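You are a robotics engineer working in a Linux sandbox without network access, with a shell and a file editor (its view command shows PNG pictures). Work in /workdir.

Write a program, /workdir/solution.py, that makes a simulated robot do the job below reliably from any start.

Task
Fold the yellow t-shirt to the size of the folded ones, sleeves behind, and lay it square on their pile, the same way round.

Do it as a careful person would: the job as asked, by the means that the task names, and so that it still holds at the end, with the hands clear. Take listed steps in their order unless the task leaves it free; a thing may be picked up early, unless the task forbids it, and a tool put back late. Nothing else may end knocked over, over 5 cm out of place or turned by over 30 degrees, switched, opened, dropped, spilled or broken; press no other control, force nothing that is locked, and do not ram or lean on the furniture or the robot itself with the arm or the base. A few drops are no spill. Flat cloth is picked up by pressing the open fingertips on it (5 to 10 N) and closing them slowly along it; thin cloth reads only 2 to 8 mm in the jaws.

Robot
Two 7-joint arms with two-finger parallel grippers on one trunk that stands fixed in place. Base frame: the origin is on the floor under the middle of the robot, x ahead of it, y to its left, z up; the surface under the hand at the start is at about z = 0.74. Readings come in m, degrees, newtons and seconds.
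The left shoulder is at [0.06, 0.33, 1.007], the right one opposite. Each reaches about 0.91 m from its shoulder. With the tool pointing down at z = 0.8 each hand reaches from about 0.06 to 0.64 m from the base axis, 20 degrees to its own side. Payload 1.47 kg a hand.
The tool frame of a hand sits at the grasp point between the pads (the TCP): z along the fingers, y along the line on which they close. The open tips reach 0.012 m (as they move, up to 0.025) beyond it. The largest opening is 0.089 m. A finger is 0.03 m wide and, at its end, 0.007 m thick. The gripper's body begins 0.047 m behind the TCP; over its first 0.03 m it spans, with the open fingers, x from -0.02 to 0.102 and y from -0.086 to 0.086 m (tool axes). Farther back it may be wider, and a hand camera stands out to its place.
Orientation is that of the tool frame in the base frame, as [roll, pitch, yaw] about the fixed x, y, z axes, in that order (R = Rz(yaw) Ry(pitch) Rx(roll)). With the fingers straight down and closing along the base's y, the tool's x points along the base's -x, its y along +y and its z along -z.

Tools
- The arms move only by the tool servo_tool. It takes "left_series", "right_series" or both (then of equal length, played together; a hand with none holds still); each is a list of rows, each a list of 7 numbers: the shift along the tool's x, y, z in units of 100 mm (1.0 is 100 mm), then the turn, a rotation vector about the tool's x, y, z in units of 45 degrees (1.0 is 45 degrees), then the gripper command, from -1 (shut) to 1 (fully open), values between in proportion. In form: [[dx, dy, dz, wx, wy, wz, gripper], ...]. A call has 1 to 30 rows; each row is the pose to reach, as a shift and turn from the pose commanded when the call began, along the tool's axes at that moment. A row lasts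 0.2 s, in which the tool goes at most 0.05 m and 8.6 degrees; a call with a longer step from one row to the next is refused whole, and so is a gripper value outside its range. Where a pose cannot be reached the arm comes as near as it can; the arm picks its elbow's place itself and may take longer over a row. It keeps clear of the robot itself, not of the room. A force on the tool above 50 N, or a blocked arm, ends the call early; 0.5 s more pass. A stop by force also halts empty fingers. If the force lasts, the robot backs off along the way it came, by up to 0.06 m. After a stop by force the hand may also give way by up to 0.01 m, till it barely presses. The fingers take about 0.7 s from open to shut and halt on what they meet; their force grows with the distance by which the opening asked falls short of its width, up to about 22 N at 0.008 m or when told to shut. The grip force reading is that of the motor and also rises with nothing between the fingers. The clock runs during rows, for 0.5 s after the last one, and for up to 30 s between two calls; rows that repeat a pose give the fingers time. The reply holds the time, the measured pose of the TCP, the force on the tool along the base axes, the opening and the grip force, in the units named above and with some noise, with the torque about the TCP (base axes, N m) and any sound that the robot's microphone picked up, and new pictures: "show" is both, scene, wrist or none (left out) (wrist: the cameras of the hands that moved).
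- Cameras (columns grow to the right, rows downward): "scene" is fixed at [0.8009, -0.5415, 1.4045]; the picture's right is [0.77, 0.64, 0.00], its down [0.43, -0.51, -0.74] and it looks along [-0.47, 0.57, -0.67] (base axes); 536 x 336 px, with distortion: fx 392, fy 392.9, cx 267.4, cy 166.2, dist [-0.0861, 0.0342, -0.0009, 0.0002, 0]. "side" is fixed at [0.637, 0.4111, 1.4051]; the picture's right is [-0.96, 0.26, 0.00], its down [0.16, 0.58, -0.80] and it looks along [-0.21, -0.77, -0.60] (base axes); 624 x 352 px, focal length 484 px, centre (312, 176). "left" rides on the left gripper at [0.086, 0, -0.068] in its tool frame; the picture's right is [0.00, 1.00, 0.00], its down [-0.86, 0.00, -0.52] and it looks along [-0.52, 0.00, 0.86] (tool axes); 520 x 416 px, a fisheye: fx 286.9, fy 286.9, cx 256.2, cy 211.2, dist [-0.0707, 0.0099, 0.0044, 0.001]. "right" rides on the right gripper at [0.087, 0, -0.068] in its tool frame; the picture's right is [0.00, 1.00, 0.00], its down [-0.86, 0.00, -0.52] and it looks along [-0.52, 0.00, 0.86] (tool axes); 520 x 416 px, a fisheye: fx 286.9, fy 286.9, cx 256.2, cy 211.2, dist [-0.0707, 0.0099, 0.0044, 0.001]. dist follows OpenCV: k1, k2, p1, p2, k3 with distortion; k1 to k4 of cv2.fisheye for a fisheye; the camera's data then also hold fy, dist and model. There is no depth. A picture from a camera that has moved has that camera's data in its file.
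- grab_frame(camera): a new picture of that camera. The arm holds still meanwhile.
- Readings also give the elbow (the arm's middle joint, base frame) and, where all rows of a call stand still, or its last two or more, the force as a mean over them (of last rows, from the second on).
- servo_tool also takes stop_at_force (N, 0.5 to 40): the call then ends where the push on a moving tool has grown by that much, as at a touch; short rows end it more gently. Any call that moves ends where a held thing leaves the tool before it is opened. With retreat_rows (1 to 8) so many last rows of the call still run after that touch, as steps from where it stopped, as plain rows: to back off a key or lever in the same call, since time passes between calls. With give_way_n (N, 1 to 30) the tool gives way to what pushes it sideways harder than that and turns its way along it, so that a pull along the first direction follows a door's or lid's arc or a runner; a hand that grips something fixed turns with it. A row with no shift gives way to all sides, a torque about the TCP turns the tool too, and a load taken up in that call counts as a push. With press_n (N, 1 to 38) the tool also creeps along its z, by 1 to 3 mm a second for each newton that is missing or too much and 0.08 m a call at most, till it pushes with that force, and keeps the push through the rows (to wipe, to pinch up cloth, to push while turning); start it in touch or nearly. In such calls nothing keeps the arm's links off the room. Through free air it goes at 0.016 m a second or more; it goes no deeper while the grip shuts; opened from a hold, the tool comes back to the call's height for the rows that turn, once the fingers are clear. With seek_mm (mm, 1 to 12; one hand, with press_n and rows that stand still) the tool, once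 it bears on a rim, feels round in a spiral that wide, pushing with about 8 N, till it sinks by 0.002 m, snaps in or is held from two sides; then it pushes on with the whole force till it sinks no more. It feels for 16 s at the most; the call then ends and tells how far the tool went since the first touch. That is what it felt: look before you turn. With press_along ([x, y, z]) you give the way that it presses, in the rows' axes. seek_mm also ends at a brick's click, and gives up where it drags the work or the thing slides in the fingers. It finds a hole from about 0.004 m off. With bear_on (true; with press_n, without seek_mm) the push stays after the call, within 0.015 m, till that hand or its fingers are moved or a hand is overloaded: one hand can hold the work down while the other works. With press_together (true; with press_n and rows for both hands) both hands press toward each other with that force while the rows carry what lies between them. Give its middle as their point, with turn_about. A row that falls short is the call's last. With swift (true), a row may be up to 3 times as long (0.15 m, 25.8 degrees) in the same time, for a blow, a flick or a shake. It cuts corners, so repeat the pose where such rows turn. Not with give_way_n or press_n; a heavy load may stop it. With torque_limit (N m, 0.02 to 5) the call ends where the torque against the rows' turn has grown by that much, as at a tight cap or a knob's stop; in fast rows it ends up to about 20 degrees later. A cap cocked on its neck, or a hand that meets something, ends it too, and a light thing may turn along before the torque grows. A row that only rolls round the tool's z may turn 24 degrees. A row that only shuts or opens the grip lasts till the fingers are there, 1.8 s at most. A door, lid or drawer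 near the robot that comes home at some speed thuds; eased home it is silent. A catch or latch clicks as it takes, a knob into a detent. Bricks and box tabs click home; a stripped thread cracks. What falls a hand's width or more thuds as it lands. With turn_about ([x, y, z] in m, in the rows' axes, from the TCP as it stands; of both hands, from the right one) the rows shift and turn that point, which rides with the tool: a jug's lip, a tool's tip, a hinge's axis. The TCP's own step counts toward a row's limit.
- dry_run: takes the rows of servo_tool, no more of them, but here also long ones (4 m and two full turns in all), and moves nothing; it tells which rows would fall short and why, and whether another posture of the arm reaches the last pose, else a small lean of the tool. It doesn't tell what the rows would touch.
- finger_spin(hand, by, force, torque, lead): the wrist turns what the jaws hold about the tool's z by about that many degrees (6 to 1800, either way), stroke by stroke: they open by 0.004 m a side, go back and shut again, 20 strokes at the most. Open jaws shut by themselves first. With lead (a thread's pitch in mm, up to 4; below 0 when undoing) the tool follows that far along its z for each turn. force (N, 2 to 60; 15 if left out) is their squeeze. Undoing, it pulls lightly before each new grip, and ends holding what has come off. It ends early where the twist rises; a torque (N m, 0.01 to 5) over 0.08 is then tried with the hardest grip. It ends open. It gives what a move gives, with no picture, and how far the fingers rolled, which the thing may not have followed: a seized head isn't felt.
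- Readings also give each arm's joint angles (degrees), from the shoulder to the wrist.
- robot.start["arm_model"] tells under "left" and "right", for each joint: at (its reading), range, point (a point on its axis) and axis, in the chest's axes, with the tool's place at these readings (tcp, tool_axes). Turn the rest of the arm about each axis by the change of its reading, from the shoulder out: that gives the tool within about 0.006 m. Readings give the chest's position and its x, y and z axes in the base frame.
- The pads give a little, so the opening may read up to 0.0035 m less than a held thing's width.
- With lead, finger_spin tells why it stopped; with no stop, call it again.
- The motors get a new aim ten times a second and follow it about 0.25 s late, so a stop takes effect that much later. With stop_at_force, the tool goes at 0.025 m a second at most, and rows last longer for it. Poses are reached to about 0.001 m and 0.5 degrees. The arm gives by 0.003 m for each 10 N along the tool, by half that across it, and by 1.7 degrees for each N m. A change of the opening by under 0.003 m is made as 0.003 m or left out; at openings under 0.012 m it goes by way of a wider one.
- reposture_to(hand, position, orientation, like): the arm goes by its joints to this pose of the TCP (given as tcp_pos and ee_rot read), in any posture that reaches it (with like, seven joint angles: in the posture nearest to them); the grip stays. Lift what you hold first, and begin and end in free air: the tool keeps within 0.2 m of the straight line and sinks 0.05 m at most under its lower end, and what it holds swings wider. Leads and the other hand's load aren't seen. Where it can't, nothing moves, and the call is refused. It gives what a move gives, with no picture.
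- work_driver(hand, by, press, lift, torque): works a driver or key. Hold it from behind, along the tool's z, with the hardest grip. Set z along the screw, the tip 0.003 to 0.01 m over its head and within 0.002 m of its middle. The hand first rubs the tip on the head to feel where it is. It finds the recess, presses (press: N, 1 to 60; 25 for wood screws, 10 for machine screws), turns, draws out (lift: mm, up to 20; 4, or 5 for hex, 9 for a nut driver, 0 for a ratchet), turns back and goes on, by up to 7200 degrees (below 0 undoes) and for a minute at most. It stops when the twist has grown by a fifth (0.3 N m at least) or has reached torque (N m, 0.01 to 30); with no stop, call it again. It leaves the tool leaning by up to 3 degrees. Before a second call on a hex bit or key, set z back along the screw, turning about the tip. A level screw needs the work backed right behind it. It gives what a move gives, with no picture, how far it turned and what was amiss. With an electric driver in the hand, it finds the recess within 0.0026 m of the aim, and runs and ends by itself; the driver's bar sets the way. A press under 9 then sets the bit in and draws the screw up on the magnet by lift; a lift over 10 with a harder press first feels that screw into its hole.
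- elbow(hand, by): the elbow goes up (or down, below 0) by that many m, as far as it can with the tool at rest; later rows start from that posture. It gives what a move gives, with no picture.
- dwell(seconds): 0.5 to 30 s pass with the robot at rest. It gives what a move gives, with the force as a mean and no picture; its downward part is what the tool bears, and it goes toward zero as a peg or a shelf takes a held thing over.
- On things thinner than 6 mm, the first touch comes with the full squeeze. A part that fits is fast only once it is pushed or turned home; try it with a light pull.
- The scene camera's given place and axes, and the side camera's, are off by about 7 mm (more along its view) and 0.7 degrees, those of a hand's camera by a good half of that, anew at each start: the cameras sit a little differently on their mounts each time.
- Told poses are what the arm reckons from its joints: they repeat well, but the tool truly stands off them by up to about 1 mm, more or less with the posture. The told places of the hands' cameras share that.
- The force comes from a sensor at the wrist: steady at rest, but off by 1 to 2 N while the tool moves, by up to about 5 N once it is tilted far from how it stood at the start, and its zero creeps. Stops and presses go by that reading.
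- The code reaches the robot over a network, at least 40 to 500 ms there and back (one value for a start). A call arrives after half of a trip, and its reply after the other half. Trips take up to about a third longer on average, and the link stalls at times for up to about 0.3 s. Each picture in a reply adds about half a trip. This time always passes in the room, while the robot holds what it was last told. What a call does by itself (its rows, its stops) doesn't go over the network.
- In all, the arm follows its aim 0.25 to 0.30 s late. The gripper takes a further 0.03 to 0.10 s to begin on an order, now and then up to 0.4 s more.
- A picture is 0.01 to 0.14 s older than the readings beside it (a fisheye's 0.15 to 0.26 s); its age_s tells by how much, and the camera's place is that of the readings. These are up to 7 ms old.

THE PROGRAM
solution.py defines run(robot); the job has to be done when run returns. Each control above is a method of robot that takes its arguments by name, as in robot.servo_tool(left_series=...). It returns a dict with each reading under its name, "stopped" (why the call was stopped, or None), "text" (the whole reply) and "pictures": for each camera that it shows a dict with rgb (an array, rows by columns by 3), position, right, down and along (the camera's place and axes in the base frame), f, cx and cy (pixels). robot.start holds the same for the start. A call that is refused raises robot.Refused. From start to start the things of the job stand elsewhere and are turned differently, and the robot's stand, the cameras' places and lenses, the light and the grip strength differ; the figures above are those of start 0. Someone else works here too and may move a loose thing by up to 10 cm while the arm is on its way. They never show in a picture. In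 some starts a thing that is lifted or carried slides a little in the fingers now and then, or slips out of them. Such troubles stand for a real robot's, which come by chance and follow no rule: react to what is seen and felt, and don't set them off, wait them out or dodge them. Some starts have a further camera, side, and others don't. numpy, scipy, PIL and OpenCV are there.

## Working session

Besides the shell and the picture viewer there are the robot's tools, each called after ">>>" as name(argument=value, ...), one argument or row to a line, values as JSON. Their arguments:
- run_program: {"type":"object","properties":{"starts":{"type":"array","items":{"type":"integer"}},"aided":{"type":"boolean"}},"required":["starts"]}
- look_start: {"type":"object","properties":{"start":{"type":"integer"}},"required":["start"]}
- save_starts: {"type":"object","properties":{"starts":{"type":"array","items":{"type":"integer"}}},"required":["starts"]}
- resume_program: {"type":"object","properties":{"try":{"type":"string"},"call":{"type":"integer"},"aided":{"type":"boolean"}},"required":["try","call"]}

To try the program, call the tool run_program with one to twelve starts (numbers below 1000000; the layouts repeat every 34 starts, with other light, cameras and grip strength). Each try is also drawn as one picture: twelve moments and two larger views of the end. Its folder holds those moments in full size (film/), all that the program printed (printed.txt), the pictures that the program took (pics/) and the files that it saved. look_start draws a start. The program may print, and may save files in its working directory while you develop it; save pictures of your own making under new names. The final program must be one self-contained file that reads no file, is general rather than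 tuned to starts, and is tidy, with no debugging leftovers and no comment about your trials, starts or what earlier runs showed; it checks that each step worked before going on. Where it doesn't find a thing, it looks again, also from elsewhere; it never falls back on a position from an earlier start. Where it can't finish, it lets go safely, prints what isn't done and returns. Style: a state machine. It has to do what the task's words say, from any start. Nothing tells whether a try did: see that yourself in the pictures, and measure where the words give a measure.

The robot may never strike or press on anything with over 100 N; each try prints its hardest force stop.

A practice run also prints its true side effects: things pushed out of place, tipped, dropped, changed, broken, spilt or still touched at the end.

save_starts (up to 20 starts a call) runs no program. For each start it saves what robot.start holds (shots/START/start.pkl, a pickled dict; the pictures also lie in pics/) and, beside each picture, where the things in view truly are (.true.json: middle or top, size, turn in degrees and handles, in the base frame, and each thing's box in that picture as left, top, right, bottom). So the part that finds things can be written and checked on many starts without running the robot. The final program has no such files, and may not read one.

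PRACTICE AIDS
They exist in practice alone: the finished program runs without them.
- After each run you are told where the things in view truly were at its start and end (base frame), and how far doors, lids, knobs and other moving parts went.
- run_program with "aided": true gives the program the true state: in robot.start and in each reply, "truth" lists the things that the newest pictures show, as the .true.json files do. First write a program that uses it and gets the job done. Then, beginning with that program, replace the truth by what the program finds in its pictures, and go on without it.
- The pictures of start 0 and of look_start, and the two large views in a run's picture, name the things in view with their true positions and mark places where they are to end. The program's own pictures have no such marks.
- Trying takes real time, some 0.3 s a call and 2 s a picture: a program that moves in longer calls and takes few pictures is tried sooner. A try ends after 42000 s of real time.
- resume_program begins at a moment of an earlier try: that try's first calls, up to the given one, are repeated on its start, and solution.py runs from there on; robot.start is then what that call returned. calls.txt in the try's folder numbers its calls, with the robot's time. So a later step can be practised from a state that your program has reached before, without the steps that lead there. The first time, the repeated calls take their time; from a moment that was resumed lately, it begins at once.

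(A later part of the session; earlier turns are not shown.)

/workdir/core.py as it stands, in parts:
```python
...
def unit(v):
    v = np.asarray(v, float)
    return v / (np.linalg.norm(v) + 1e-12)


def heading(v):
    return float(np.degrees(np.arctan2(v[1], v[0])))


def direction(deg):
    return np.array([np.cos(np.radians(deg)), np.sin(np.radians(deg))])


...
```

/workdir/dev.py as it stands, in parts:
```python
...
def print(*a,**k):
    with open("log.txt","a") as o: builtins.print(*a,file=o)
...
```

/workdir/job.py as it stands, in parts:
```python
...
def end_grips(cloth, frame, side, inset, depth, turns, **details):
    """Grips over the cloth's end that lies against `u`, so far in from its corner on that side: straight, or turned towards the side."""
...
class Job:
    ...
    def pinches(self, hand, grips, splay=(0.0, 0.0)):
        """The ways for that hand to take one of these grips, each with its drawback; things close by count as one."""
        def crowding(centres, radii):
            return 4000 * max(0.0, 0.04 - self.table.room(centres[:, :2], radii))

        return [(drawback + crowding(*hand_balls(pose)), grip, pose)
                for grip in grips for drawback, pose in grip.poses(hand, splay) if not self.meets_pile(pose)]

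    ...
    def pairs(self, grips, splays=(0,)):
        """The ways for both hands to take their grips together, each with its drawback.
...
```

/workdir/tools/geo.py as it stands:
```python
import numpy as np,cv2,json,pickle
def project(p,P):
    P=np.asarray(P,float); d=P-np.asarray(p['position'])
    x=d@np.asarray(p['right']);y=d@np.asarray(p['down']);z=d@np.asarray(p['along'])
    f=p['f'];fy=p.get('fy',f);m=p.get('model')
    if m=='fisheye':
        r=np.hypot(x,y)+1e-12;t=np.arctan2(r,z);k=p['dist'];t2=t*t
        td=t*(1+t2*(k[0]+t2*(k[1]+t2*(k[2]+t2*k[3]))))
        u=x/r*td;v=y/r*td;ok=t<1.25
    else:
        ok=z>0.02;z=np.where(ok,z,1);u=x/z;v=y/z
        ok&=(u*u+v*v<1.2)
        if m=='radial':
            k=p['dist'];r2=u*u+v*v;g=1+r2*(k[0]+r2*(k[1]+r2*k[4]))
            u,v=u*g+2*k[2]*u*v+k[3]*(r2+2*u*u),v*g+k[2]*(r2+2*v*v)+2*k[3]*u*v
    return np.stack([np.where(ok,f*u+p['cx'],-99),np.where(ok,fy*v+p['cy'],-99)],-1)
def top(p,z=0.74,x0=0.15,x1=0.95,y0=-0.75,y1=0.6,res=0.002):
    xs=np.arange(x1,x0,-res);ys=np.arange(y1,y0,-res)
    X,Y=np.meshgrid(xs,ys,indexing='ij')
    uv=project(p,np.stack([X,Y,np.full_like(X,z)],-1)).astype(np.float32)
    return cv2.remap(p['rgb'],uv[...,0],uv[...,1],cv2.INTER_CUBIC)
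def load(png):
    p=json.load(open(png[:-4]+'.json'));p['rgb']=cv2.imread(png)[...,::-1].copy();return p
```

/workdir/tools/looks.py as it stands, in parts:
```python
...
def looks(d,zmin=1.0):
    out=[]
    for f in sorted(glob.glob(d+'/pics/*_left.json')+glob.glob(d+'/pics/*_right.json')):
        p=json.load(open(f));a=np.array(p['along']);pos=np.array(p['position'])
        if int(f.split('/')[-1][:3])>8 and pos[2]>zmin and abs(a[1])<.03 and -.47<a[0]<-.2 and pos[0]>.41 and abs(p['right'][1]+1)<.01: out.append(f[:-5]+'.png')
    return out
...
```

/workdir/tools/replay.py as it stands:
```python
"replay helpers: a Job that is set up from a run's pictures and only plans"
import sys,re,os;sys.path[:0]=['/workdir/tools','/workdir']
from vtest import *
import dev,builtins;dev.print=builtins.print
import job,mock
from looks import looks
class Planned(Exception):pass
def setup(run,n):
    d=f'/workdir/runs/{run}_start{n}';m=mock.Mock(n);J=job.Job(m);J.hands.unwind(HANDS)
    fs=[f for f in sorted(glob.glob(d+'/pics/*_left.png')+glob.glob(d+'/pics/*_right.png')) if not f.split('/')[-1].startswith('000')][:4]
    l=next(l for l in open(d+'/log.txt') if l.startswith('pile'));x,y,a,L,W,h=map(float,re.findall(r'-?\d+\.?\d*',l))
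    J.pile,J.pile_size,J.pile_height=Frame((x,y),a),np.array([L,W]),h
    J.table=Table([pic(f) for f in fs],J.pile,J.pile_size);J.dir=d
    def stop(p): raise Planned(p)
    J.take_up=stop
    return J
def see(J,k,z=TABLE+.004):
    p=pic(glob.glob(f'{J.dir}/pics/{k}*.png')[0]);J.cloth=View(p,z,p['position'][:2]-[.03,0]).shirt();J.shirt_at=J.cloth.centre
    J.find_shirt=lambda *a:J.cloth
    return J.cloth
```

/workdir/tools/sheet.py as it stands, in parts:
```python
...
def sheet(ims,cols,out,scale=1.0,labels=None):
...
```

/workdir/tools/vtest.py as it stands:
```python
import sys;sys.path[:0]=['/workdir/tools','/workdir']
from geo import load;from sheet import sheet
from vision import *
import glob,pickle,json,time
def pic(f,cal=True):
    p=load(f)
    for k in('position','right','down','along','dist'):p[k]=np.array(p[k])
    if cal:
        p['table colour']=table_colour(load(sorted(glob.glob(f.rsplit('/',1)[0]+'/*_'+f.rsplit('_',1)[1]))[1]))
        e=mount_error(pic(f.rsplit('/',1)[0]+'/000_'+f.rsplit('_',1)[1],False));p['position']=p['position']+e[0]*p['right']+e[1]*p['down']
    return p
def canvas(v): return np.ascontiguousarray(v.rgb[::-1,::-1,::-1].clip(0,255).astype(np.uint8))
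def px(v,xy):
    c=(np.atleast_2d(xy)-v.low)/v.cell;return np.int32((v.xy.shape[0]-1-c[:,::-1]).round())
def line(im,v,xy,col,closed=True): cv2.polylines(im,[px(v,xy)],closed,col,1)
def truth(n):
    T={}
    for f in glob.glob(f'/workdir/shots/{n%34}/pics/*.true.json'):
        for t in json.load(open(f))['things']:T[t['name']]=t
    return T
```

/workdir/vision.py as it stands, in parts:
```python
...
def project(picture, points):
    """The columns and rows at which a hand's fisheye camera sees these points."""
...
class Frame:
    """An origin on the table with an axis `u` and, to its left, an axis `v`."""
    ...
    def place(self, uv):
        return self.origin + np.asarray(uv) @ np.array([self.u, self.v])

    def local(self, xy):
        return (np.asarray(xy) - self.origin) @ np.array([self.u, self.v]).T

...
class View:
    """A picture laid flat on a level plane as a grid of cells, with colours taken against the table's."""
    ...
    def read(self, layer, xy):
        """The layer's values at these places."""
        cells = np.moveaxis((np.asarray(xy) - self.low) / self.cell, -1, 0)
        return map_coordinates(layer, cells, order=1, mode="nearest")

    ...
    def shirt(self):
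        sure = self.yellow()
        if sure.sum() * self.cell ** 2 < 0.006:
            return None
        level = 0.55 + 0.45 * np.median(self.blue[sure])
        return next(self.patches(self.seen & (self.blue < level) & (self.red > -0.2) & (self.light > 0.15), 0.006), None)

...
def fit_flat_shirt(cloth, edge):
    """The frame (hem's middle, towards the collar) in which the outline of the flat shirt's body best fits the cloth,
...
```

View /workdir/v/chk19.png

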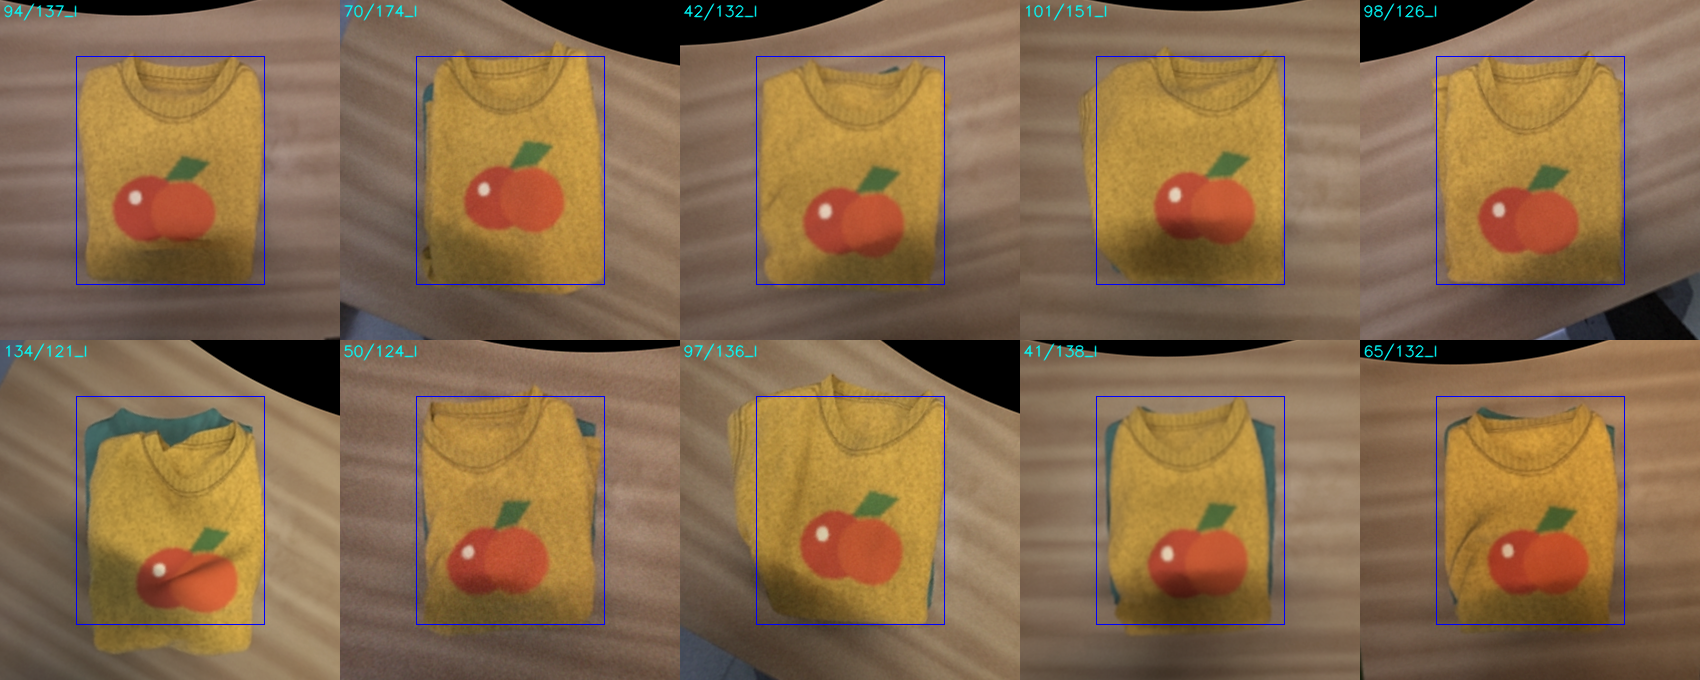

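```bash
cd /workdir; cat tools/looks.py; cat > tools/folds.py <<'EOF'
"folds.py out RUN start...: the looks of the folding states, laid flat in the body frame"
import sys,re,os;sys.path[:0]=['/workdir/tools']
from vtest import *
from looks import looks
def fold_looks(run,n):
    d=f'/workdir/runs/{run}_start{n}';L=open(d+'/log.txt').read().split('\n')
    k=next(i for i,l in enumerate(L) if l=='STATE fold_side')
    a=[l for l in L[:k] if l.startswith('assess')][-1];_,x,y,ang=map(float,re.findall(r'-?\d+\.?\d*',a)[:4]);fr=Frame((x,y),ang)
    out=[];on=False
    for f in looks(d):
        p=pic(f);c=View(p,.744,fr.place([.22,0])).shirt()
        if not c or np.linalg.norm(c.centre-fr.place([.25,0]))>.13: continue
        if c.area>.12 and not c.shows_print and fit_flat_shirt(c,.2)[1]>.8 and not any(o[2].area<.1 for o in out): out=[(f,p,c)];on=True
        elif on: out.append((f,p,c))
        if on and c.area<.05: break
    return fr,out
if __name__=='__main__':
  out,run=sys.argv[1:3];ims=[];lab=[];N=int(os.environ.get('N',6))
  for n in sys.argv[3:]:
    fr,ls=fold_looks(run,n);ls=ls[:N-1]+ls[N-1:][-1:]
    for f,p,c in ls:
        res=.0017;uv=np.stack(np.meshgrid(np.arange(-.04,.47,res),np.arange(-.25,.25,res),indexing='ij'),-1)
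        im=cv2.remap(p['rgb'],*project(p,np.dstack([fr.place(uv),np.full(uv.shape[:2],.746)])),cv2.INTER_CUBIC)
        im=np.uint8(np.clip(im*(200/np.percentile(im[150:250,120:180,0],70)),0,255))[...,::-1].copy()
        for v in(-.0945,0,.0945): im[::3,int((v+.25)/res)]=(255,0,0)
        ims.append(im);lab.append(f'{n}/{f.split("/")[-1][:5]}')
    for _ in range(N-len(ls)): ims.append(ims[-1]*0);lab.append('')
  sheet(ims,N,out,1.0,lab)
EOF
python3 tools/folds.py v/f1.png 019 97 50 101 70
```

```text
"looks.py run_dir... : prints the pictures taken from over the shirt (camera looking along -x slightly, high)"
import sys,glob,json,numpy as np
def looks(d,zmin=1.0):
    out=[]
    for f in sorted(glob.glob(d+'/pics/*_left.json')+glob.glob(d+'/pics/*_right.json')):
        p=json.load(open(f));a=np.array(p['along']);pos=np.array(p['position'])
        if int(f.split('/')[-1][:3])>8 and pos[2]>zmin and abs(a[1])<.03 and -.47<a[0]<-.2 and pos[0]>.41 and abs(p['right'][1]+1)<.01: out.append(f[:-5]+'.png')
    return out
if __name__=='__main__':
    for d in sys.argv[1:]: print(*looks(d))
```

View /workdir/v/f1.png

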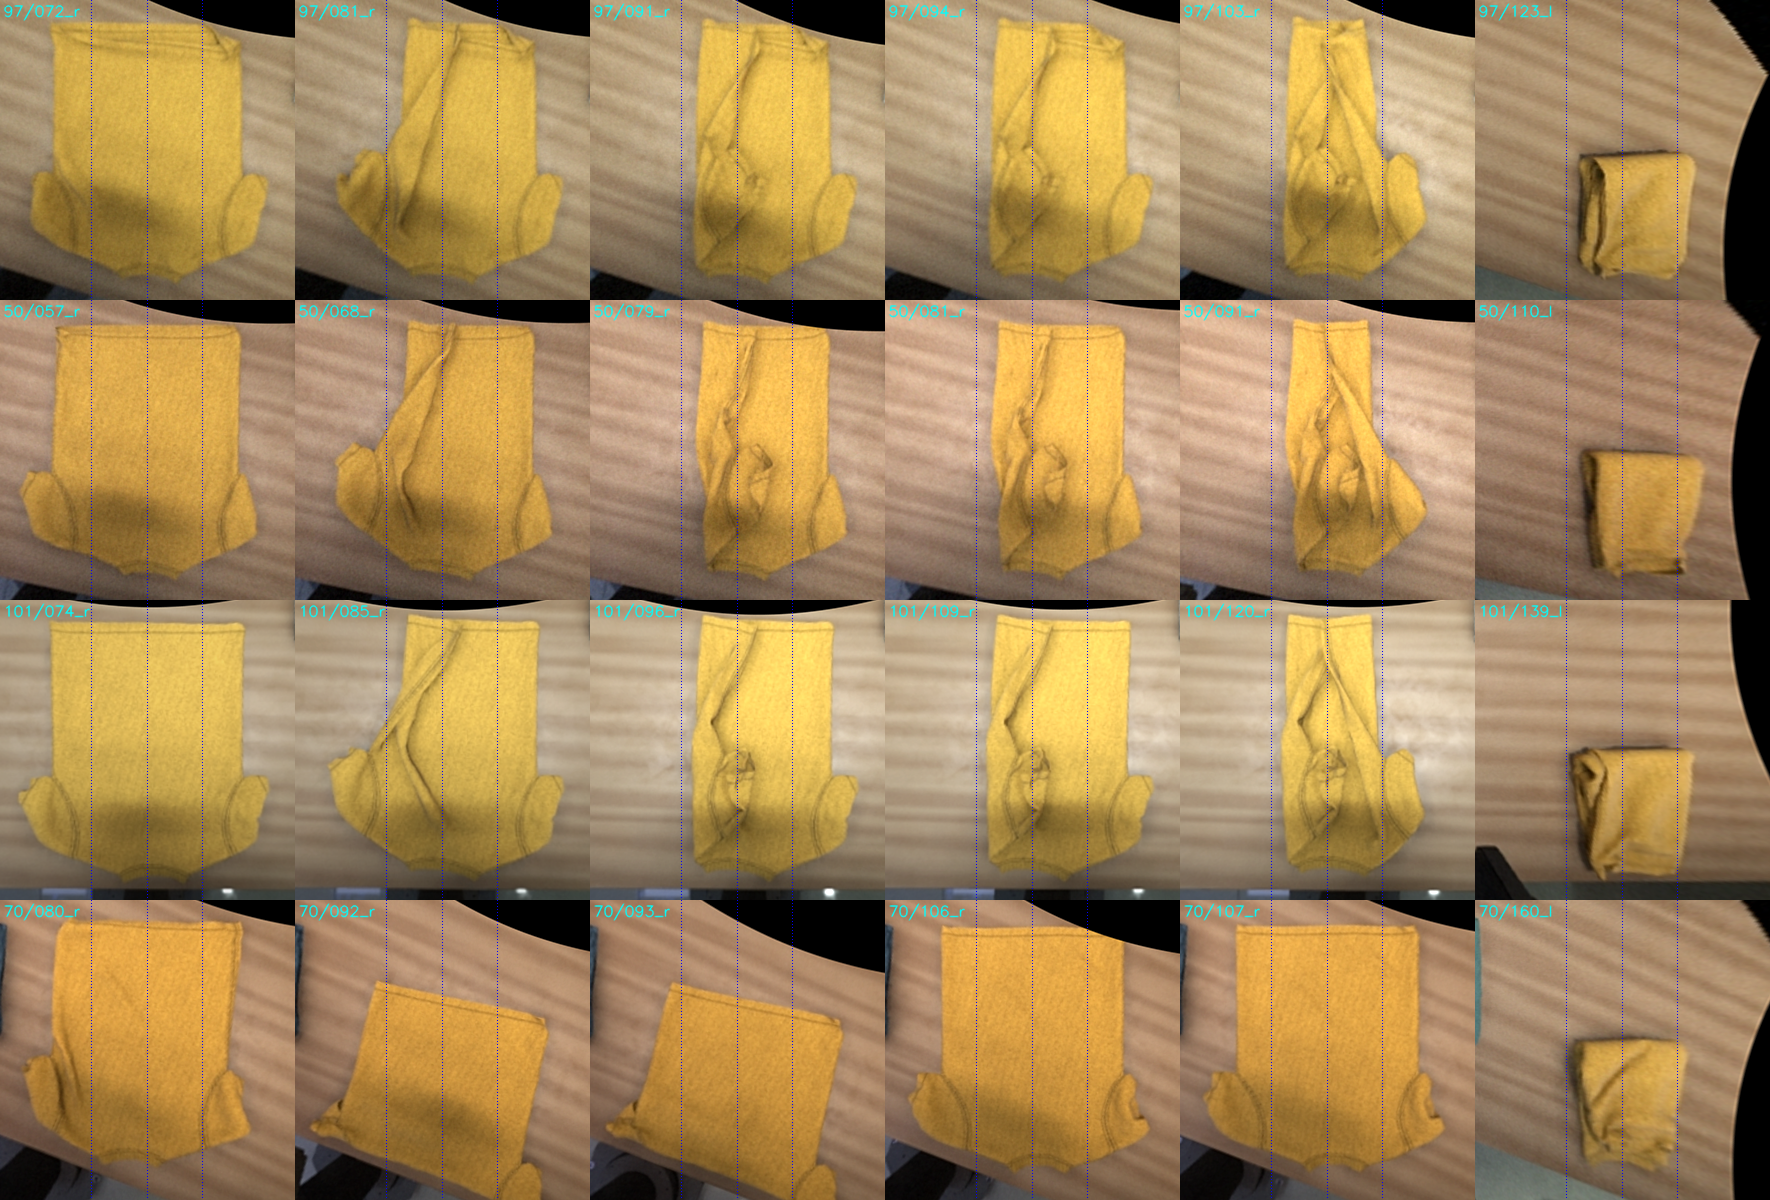

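```bash
cd /workdir; for d in runs/011_*; do echo "${d##*start}: $(grep -E '^(fold|TROUBLE|packet|result|strip)' $d/log.txt | cut -c1-60 | tr '\n' '|' | sed 's/  */ /g;s/0\./\./g' | cut -c1-420)"; done; ls old; grep -n "def fold_side" -A42 old/job_011.py 2>/dev/null | head -70
```

```text
0: strip [-.003 -.22 ] [.433 .204]|fold 22 lfrn|strip [-.013 -.083] [.432 .204]|fold 22 rn|strip [-.012 -.096] [.431 .141]|fold 22 rn|strip [-.012 -.095] [.433 .086]|fold 22 lnrf|packet [.224 .19 ] [ .208 -.094] [.432 .096]|result [-. -.029] [-. .014] (-5.8, array([.226, |
1: strip [-.003 -.224] [.438 .202]|fold 22 lfrn|strip [-.01 -.087] [.437 .203]|fold 22 lnrf|strip [-.01 -.087] [.435 .077]|fold 22 lfrn|packet [.218 .168] [ .214 -.089] [.432 .079]|TROUBLE carry: stopped in row 9 (left hand): the arm was blo|packet [.169 .187] [ .276 -.404] [ .445 -.217]|
14: strip [-.007 -.217] [.436 .211]|fold 22 lfrn|strip [-.012 -.097] [.435 .21 ]|fold 22 lnrf|strip [-.014 -.096] [.435 .077]|fold 22 lfrn|packet [.218 .171] [ .214 -.095] [.433 .076]|result [-.028 -.01 ] [-.012 -.013] (-.7, array([.237, |
17: strip [-.004 -.213] [.434 .204]|fold 22 lfrn|strip [-.01 -.096] [.433 .202]|fold 22 lnrf|TROUBLE fold_side: a hand did not arrive|strip [-.015 -.092] [.432 .209]|fold 22 lnrf|strip [-.015 -.09 ] [.428 .088]|fold 22 lfrn|packet [.215 .172] [ .212 -.091] [.426 .081]|result [-.006 .005] [-. .016] (3.5, array([.224, 0|
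18: strip [-.001 -.17 ] [.433 .195]|fold 22 lfrn|strip [-.007 -.096] [.433 .194]|fold 22 lnrf|strip [-.016 -.105] [.435 .08 ]|fold 22 lfrn|packet [.215 .187] [ .214 -.1 ] [.429 .087]|result [ .006 -.046] [.013 .018] (7.0, array([.235, .2|
23: strip [-.003 -.209] [.439 .207]|fold 22 lfrn|strip [-.013 -.081] [.437 .205]|fold 22 lnrf|strip [-.011 -.094] [.435 .08 ]|fold 22 lfrn|packet [.216 .17 ] [ .219 -.09 ] [.435 .08 ]|strip [-.003 -.196] [.428 .203]|fold 0 lnrf|strip [-.008 -.073] [.428 .203]|fold 22 lnrf|
26: strip [-.007 -.216] [.441 .2 ]|fold 22 lfrn|TROUBLE fold_side: stopped in row 4 (left hand): the force o|strip [-.004 -.219] [.443 .2 ]|fold 22 lfrn|strip [-.016 -.082] [.439 .198]|fold 22 rn|strip [-.016 -.087] [.442 .135]|fold 22 rn|strip [-.014 -.085] [.443 .097]|fold 22 lnrf|packet [.237 .197] [ .203 -.087] [.44 .11]|result [ .01 -.013] [.017 .043] (3.0, array([.225, .2|
27: strip [ .001 -.193] [.427 .203]|fold 22 lfrn|strip [-.01 -.093] [.427 .202]|fold 22 rn|strip [-.006 -.098] [.426 .149]|fold 22 rn|strip [-.008 -.098] [.426 .088]|fold 22 lnrf|packet [.221 .187] [ .203 -.096] [.424 .091]|result [ .005 -.005] [.007 .012] (-.2, array([.218, .|
30: TROUBLE lay_by_sleeves: the arms cannot take the shirt up by|TROUBLE lay_by_sleeves: the arms cannot take the shirt up by|strip [-.008 -.2 ] [.434 .193]|fold 22 lfrn|strip [-.012 -.08 ] [.433 .191]|fold 22 rn|strip [-.014 -.08 ] [.434 .155]|fold 22 rn|
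32: strip [-.003 -.211] [.44 .201]|fold 22 ln|strip [-.012 -.086] [.439 .204]|fold 22 lfrn|strip [-.011 -.091] [.436 .079]|fold 22 lfrn|packet [.216 .167] [ .225 -.087] [.441 .08 ]|TROUBLE carry: the arms cannot carry the packet to the pile|strip [-.005 -.189] [.432 .188]|fold 22 lfrn|strip [-.01 -.085] [.432 .189]|fold 22 lfrn|strip [-.008 -.087] [.433 .079]|fold 22 lfrn|packet [.213 .161] [ .214 -.085] [.428 .076]|TROU
33: strip [-.003 -.209] [.439 .178]|fold 22 lfrn|strip [-.005 -.088] [.439 .178]|fold 22 lfrn|TROUBLE fold_side: a hand did not arrive|strip [-.005 -.088] [.436 .082]|fold 22 lnrf|packet [.217 .171] [ .217 -.086] [.434 .085]|result [-.001 -.018] [-.005 .009] (.7, array([.214, 0|
6: strip [-.006 -.225] [.439 .205]|fold 22 lfrn|strip [-.015 -.079] [.436 .205]|fold 22 rn|strip [-.012 -.082] [.439 .15 ]|fold 22 rn|strip [-.011 -.08 ] [.436 .088]|fold 22 lfrn|packet [.228 .187] [ .209 -.088] [.434 .099]|result [ .004 -.01 ] [.022 .023] (3.7, array([.24 , .2|
core_008.py
core_010.py
job_008.py
job_010.py
job_011.py
job_015.py
job_019.py
vision_008.py
vision_010.py
vision_011.py
vision_019.py
559:    def fold_side(self):
560-        """Folds a side with its sleeve over onto the back, to the pile's width."""
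561-        body, half = self.body, self.pile_size[1] / 2
562-        low, high = self.find_shirt().box(body)
563-        print("strip", low.round(3), high.round(3))
564-        if not (abs(low[0]) < 0.04 and low[1] < 0.03 - half and high[1] > half - 0.03 and abs(self.collar_end() - SHIRT_LENGTH) < 0.035):
565-            return "assess"
566-        for side in (-1, 1):
567-            sleeve, corner, waist = (self.flap(side, *stretch) for stretch in ((ARMPIT - 0.02, SHIRT_LENGTH), (-0.04, 0.1), (0.1, ARMPIT - 0.02)))
568-            if sleeve or corner or waist:
569-                break
570-        else:
571-            return "fold_hem"
572-        hem_end, collar_end = (body.place([u, side * (half - inset)]) for u, inset in zip((0, SHIRT_LENGTH), P["side_bias"]))
573-        crease = Frame(hem_end, heading(collar_end - hem_end) - side * 90)
574-        if sleeve and corner:
575-            try:
576-                self.fold([*self.pairs({"left": sleeve, "right": corner}), *self.pairs({"left": corner, "right": sleeve})], crease, P["side_drop"])
577-                return "fold_side"
578-            except OutOfReach:
579-                pass
580-        self.fold([(drawback + 100 * np.linalg.norm(pose.p - SHOULDER[h]), {h: (grip, pose)})
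581-                   for h in HANDS for drawback, grip, pose in self.pinches(h, sleeve or corner or waist)], crease, P["side_drop"])
582-        return "fold_side"
583-
584-    def fold_hem(self):
585-        """Folds the hem up to the collar, to the pile's length."""
586-        body = self.body
587-        line = self.collar_end() - self.pile_size[0] - 0.003
588-        grips = {h: end_grips(self.cloth, body, -SIDE[h], P["hem_inset"], P["hem_depth"], (0, 15, 30), tilt=4) for h in HANDS}
589-        low, high = self.cloth.box(body)
590-        hem = np.mean([body.local(grips[h][0].spot) for h in HANDS], axis=0)
591-        shoulders = np.array([2 * line - hem[0], (low[1] + high[1]) / 2])
592-        self.fold(self.pairs(grips, 10), Frame(body.place((hem + shoulders) / 2), body.angle + heading(shoulders - hem)), 0.022)
593-        self.shirt_at = body.place([line + self.pile_size[0] / 2, 0])
594-        return "carry"
595-
596-    def carry(self):
597-        """Takes the packet by its fold and lays it on the pile, which brings its front up."""
598-        self.find_pile(self.pile.origin)
599-        low, high = self.find_shirt(0.35, TABLE + 0.012).box(self.body)
600-        size = np.array([self.collar_end(), high[1]]) - low
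601-        print("packet", size.round(3), low.round(3), high.round(3))
```

```bash
cd /workdir; N=4 python3 tools/folds.py /tmp/a.png 011 1 14 23 33 2>&1 | tail -3; cat > /tmp/s2.py <<'EOF'
import sys;sys.path[:0]=['/workdir/tools']
from folds import *
ims=[];lab=[]
for run,n in [('011',k) for k in (1,14,17,18,23,33)]+[('015',k) for k in (34,40,47,52,60,67)]+[('019',k) for k in (94,42,101,98,50,97)]:
    fr,ls=fold_looks(run,n)
    ok=[l for l in ls if l[2].box(fr)[0][0]<.03 and np.ptp(l[2].box(fr),axis=0)[1]<.215]
    if not ok: print('none',run,n);ims.append(ims[-1]*0);lab.append('');continue
    f,p,c=ok[0]
    res=.0012;uv=np.stack(np.meshgrid(np.arange(-.03,.46,res),np.arange(-.15,.15,res),indexing='ij'),-1)
    im=cv2.remap(p['rgb'],*project(p,np.dstack([fr.place(uv),np.full(uv.shape[:2],.748)])),cv2.INTER_CUBIC)
    im=np.uint8(np.clip(im*(200/np.percentile(im[100:300,90:160,0],70)),0,255))[...,::-1].copy()
    for v in(-.0945,0,.0945): im[::4,int((v+.15)/res)]=(255,0,0)
    ims.append(im);lab.append(f'{run}/{n}')
sheet(ims,6,'/workdir/v/f2.png',1.0,lab)
EOF
python3 /tmp/s2.py
```

```text
(no output)
```

View /workdir/v/f2.png

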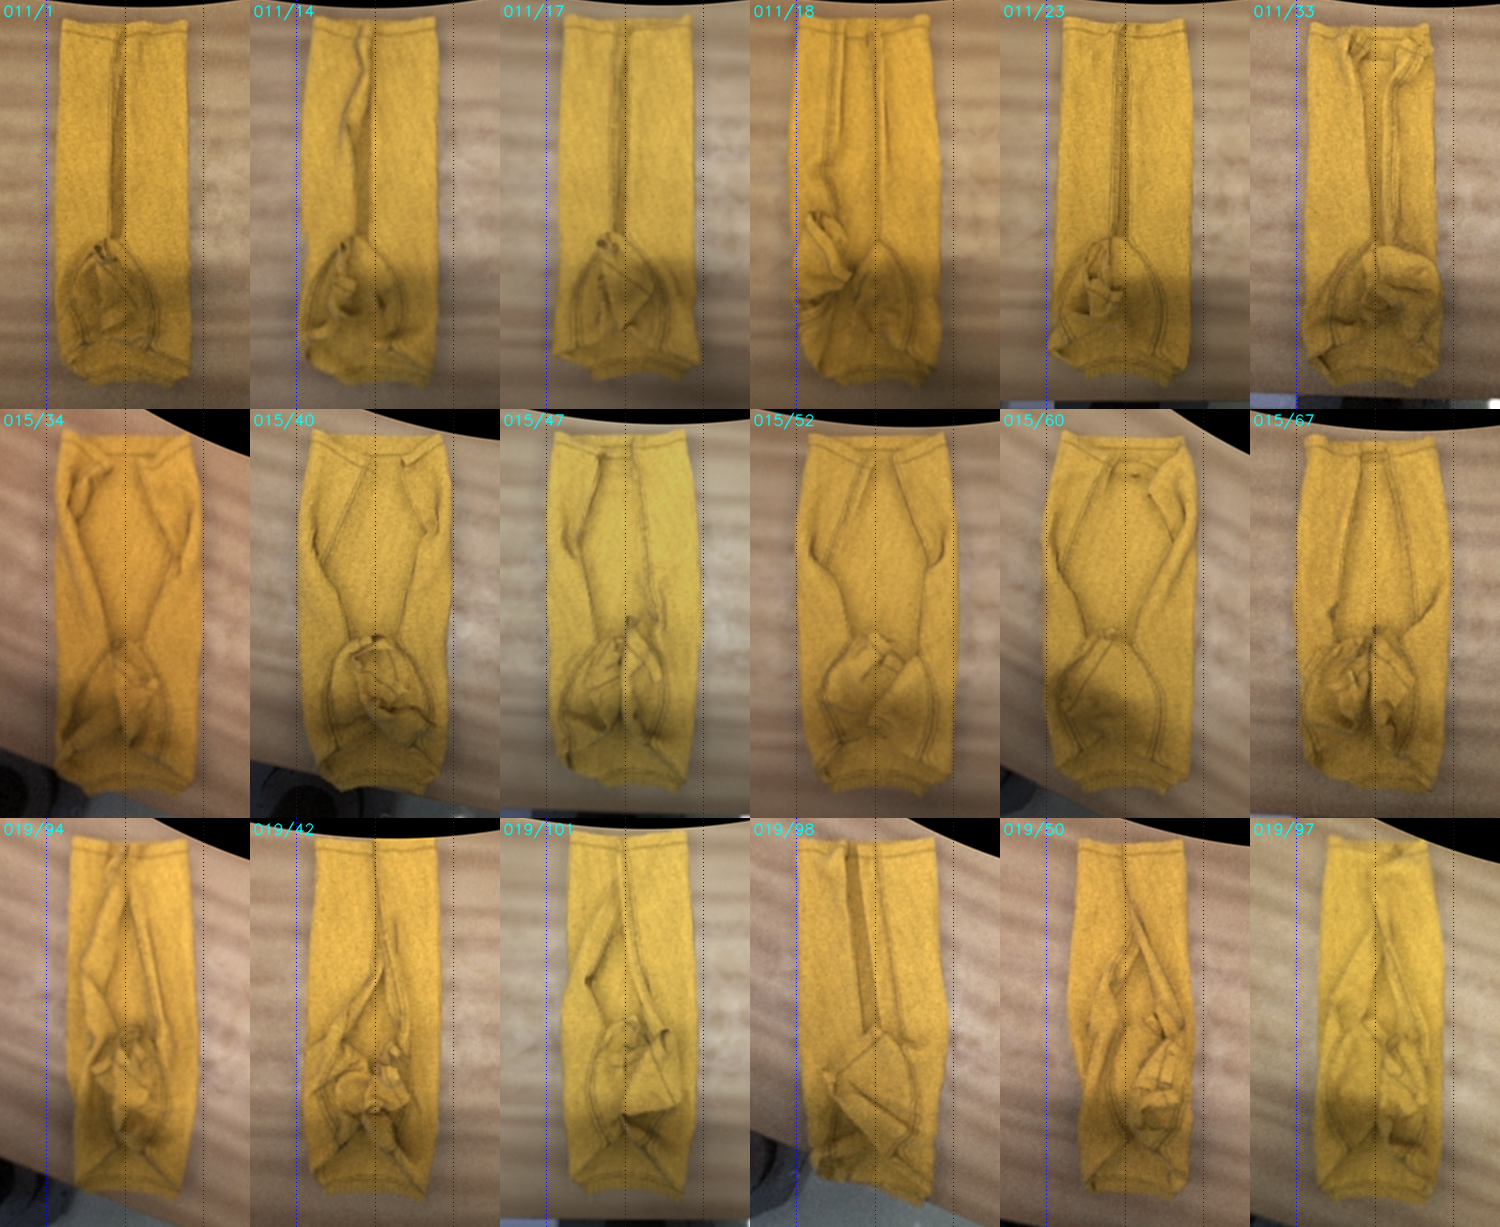

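```bash
cd /workdir; grep -n "side_bias" old/job_011.py | head -1 | cut -c1-200; cat > /tmp/st.py <<'EOF'
import glob,re,ast
rows=[]
for f in sorted(glob.glob('/workdir/runs/01[159]_*/log.txt')):
    L=open(f).read().split('\n');st=''
    for i,l in enumerate(L):
        if l.startswith('STATE'): st=l[6:]
        if l.startswith('pinch'):
            try:d=ast.literal_eval(l[6:])
            except Exception: continue
            nxt=[];
            for m in L[i+1:]:
                if m.startswith('STATE'):break
                nxt.append(m)
            tr=next((m for m in nxt if m.startswith('TROUBLE')),'')
            for h,v in d.items():
                ws=[re.search(h[0]+r'\([^)]*\) w([\d.]+)',m) for m in nxt];ws=[float(w.group(1)) for w in ws if w];ws=[w for w in ws if w<15]
                rows.append((f.split('/')[-2],st,h,v[3],v[4],ws[0] if ws else None,tr[8:60]))
import numpy as np
for lo,hi in((0,8),(9,16),(17,24),(25,32),(33,45)):
    r=[x for x in rows if lo<=abs(x[3])<=hi and x[5] is not None];print(lo,hi,len(r),'empty',sum(x[5]<1 for x in r),'median w',np.median([x[5] for x in r]) if r else None)
for x in rows:
    if abs(x[3])>=26 or (x[5] is not None and x[5]<1): print(x)
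EOF
python3 /tmp/st.py
```

```text
4:P = dict(press=4.5, shares=(.1, .22, .36, .52, .68, .84, 1), side_bias=(0.014, 0.009), side_drop=0.014, relax=0.008, drag=0.0,
0 8 472 empty 1 median w 4.0
9 16 120 empty 2 median w 4.4
17 24 40 empty 1 median w 3.05
25 32 5 empty 0 median w 3.2
33 45 3 empty 1 median w 2.3
('011_start33', 'fold_side', 'left', -34, 3, 2.9, '')
('015_start34', 'turn', 'left', 14, 4, 0.7, 'turn: the pinch caught no cloth')
('015_start60', 'fold_hem', 'right', -14, 4, 0.0, 'fold_hem: the pinch caught no cloth')
('015_start61', 'turn', 'right', -32, 4, 1.6, '')
('019_start101', 'fold_side', 'right', 0, 3, 0.0, 'fold_side: the pinch caught no cloth')
('019_start50', 'fold_hem', 'left', -30, 4, 6.3, '')
('019_start70', 'fold_hem', 'left', -26, 4, 6.8, '')
('019_start94', 'fold_hem', 'left', -26, 4, 2.8, '')
('019_start95', 'fold_hem', 'left', 22, -8, 0.0, 'fold_hem: the pinch caught no cloth')
('019_start95', 'fold_hem', 'right', -36, -8, 0.0, 'fold_hem: the pinch caught no cloth')
('019_start95', 'lay_by_hem', 'left', -40, -2, 2.3, '')
('019_start97', 'fold_hem', 'left', -32, 4, 3.2, '')
```

```bash
cd /workdir; grep -B8 "TROUBLE fold_hem" runs/019_start68/log.txt | cut -c1-220 | tail -9; cat > /tmp/r3.py <<'EOF'
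import sys,time;sys.path[:0]=['/workdir/tools']
from replay import *
from folds import fold_looks
for n in (68,95):
    J=setup('019',n);fr,ls=fold_looks('019',n);J.body=fr
    f,p,c=[l for l in ls if l[2].box(fr)[0][0]<.03 and np.ptp(l[2].box(fr),axis=0)[1]<.215][0]
    J.cloth=c
    grips={h:job.end_grips(c,fr,-SIDE[h],.022,.032,(0,15,-15,30,45,60),tilt=4) for h in HANDS}
    line=unit(grips['left'][0].spot-grips['right'][0].spot)
    for h in HANDS: print(h,[(round(d),g.spot.round(3).tolist(),round(heading(g.inward)),round(q.yaw),round(q.lean@direction(q.yaw)),round(q.lean@g.inward)) for d,g,q in J.pinches(h,grips[h],-SIDE[h]*10*line)])
    print(len(J.pairs(grips,(10,16,22))))
EOF
python3 /tmp/r3.py
```

```text
#98 [282.1|7008] r(0.594,-0.384,0.766) w36.0 F(0.4,-0.3,1.6) j(-12,6,-31)
#99 [284.6|7082] r(0.589,-0.369,0.767) w2.8 F(0.3,-2.0,5.8) j(-11,6,-28)
#100 [287.2|7148] r(0.519,-0.231,0.778) w2.5 F(0.2,0.4,0.7) j(17,2,23)
#101 [289.1|7176] r(0.501,-0.197,0.885) w24.5 F(0.2,0.5,0.5) j(19,6,16)
STATE fold_side
#102 [291.0|7183] r(0.527,-0.232,1.160) w88.7 F(0.6,-0.2,0.3) j(13,0,14)
strip [-0.016 -0.074] [0.429 0.08 ]
STATE fold_hem
TROUBLE fold_hem: the arms cannot make this fold
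left [(126, [0.769, -0.096], -156, 114, -40, -4), (80, [0.771, -0.098], -141, 129, -38, 4), (71, [0.775, -0.098], -126, 144, -32, 4), (74, [0.777, -0.1], -111, 159, -30, 4), (82, [0.78, -0.1], -96, 174, -28, 6)]
right [(105, [0.792, -0.165], -141, -51, 16, -8), (105, [0.792, -0.165], -141, -231, -16, -8), (118, [0.791, -0.152], 174, -96, -24, -8), (97, [0.795, -0.15], 159, -111, -26, -2), (100, [0.795, -0.15], 159, -291, 18, -6), (64, [0.797, -0.147], 144, -126, -24, 4), (88, [0.797, -0.147], 144, -306, 22, 2)]
8
left [(72, [0.757, -0.065], -155, 115, -38, 4), (56, [0.759, -0.07], -140, 130, -30, 4), (140, [0.755, -0.06], -170, 100, -38, -6), (52, [0.764, -0.073], -125, 145, -26, 4), (118, [0.77, -0.069], -110, -20, 22, 12), (55, [0.77, -0.069], -110, 160, -24, 4), (100, [0.774, -0.068], -95, -5, 22, 6), (63, [0.774, -0.068], -95, 175, -22, 6)]
right [(123, [0.793, -0.135], -140, -50, 22, -8), (123, [0.793, -0.135], -140, -230, -22, -8), (104, [0.794, -0.12], 160, -110, -24, -4), (114, [0.794, -0.12], 160, -290, 18, -8), (77, [0.797, -0.118], 145, -125, -28, 4), (103, [0.797, -0.118], 145, -305, 22, 0)]
14
```

```bash
cd /workdir; tail -22 runs/019_start134/log.txt | cut -c1-200; python3 - <<'EOF'
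import json,sys;sys.path[:0]=['/workdir']
from vision import *
T=[json.loads(l) for l in open('runs/019_start134/truth.jsonl')]
P=Frame((.586,.507),28)
for t in T:
    if t['name'].startswith('yellow') and t['call']>=88: print(t['call'],[np.r_[P.local(np.array(p[:2])),p[2]-.802].round(3).tolist() for p in t['own_corners']+[t['neck']]])
EOF
ls runs/019_start134/pics/*.png | tail -16 | xargs -n1 basename | tr '\n' ' '; head -3 tools/seq.py
```

```text
#83 [210.1|5317] l(0.518,0.413,1.135) w88.8 F(0.2,0.4,-0.2) j(-22,9,-13)
pile [0.5882 0.504 ] 28.8 [0.228  0.1896] 0.7905
#84 [212.2|5327] l(0.348,0.042,1.017) w88.8 F(0.4,0.9,0.6) j(-8,48,31)
#85 [215.0|5337] l(0.271,0.499,1.130) w88.8 F(0.1,0.1,0.3) j(-38,-1,1) r(0.270,-0.500,1.130) w88.8 F(0.1,-0.3,-0.2) j(-38,-1,0)
packet [0.216 0.161] [ 0.21 -0.08] [0.426 0.082]
carry -0.046 True 5
pinch {'left': ([0.487, 0.104], -176, 274, 10, 6), 'right': ([0.496, -0.013], -176, -266, 10, 6)}
#87 [219.0|5356] l(0.512,0.111,0.867) w48.0 F(-0.2,0.3,0.3) j(-24,49,120) r(0.522,-0.016,0.868) w48.4 F(0.1,-0.3,-0.3) j(-10,48,127)
#88 [224.2|5504] l(0.512,0.109,0.782) w48.0 F(0.2,0.1,0.4) j(-17,41,124) r(0.522,-0.014,0.782) w48.4 F(0.1,-0.4,0.1) j(-7,42,129)
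#89 [225.3|5569] l(0.513,0.109,0.770) w48.8 F(-0.9,0.6,5.6) j(-17,41,125) r(0.523,-0.014,0.770) w48.8 F(-0.8,-0.2,3.3) j(-6,41,129)
#90 [228.1|5770] l(0.493,0.108,0.772) w6.4 F(2.3,0.4,8.4) j(-18,42,125) r(0.503,-0.015,0.772) w8.4 F(2.3,0.2,8.3) j(-7,42,130)
#91 [234.5|6171] l(0.517,0.535,1.034) w5.2 F(1.3,-1.5,0.4) j(-50,21,86) r(0.566,0.411,1.024) w8.0 F(-0.8,2.0,-1.7) j(45,24,126)
#92 [237.5|6433] l(0.462,0.507,0.842) w5.2 F(0.7,0.0,2.1) j(-49,22,79) r(0.517,0.388,0.841) w7.6 F(0.0,0.0,0.2) j(45,28,125)
#93 [239.6|6552] l(0.422,0.486,0.943) w40.4 F(0.2,0.1,0.3) j(-52,22,76) r(0.478,0.366,0.955) w39.6 F(-0.1,-0.2,0.0) j(41,28,130)
STATE check
#94 [242.5|6563] l(0.519,0.504,1.048) w88.8 F(-0.2,0.9,0.1) j(-37,14,-26) r(0.271,-0.500,1.130) w88.8 F(-0.2,-0.3,-0.3) j(-11,-16,14)
#95 [244.8|6570] l(0.270,0.501,1.130) w88.8 F(0.3,0.2,0.0) j(-51,7,-6)
result [-0.034 -0.003] [-0.025 -0.011] [0.239 0.182] {"it is not of the pile's size": np.float64(0.46), "it is off the pile's edges": np.float64(1.49), 'it is not square on the pile': 0.28, 'its colla
Attempt 1: it is off the pile's edges.
#96 [247.0|6575] l(0.270,0.500,1.131) w88.8 F(0.1,0.4,0.1) j(-38,-1,0) r(0.271,-0.500,1.130) w88.8 F(0.0,-0.3,-0.3) j(-11,-16,14)
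#97 [248.4|6580] l(0.270,0.500,1.131) w88.8 F(0.3,0.5,0.0) j(-38,-1,0) r(0.271,-0.500,1.131) w88.8 F(0.1,-0.3,-0.5) j(-38,-1,1)
The shirt is not folded on the pile: it is off the pile's edges.
89 [[-0.449, -0.306, -0.053], [-0.423, -0.294, -0.054], [-0.401, -0.322, -0.057], [-0.33, -0.324, -0.044], [-0.467, -0.286, -0.06]]
90 [[-0.449, -0.308, -0.053], [-0.423, -0.296, -0.055], [-0.402, -0.324, -0.057], [-0.333, -0.324, -0.042], [-0.468, -0.289, -0.06]]
91 [[-0.057, 0.011, 0.026], [-0.059, -0.021, 0.053], [-0.032, -0.037, 0.07], [-0.054, 0.023, 0.104], [-0.021, -0.037, 0.009]]
92 [[0.013, 0.027, 0.002], [-0.012, -0.007, 0.005], [0.007, -0.014, 0.013], [-0.029, 0.035, 0.014], [0.072, -0.02, 0.002]]
94 [[0.013, 0.027, 0.002], [-0.012, -0.007, 0.005], [0.007, -0.014, 0.013], [-0.029, 0.035, 0.014], [0.074, -0.019, 0.002]]
95 [[0.013, 0.027, 0.002], [-0.012, -0.007, 0.005], [0.007, -0.014, 0.013], [-0.029, 0.035, 0.014], [0.074, -0.019, 0.002]]
113_left.png 113_right.png 116_left.png 116_right.png 117_left.png 117_right.png 118_left.png 118_right.png 118_scene.png 119_left.png 119_right.png 119_scene.png 121_left.png 121_right.png 122_left.png 122_scene.png "seq.py out cols half res RUN start[:from:to] ... : the overhead looks that found the shirt, in order"
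import sys;sys.path[:0]=['/workdir/tools']
from vtest import *
```

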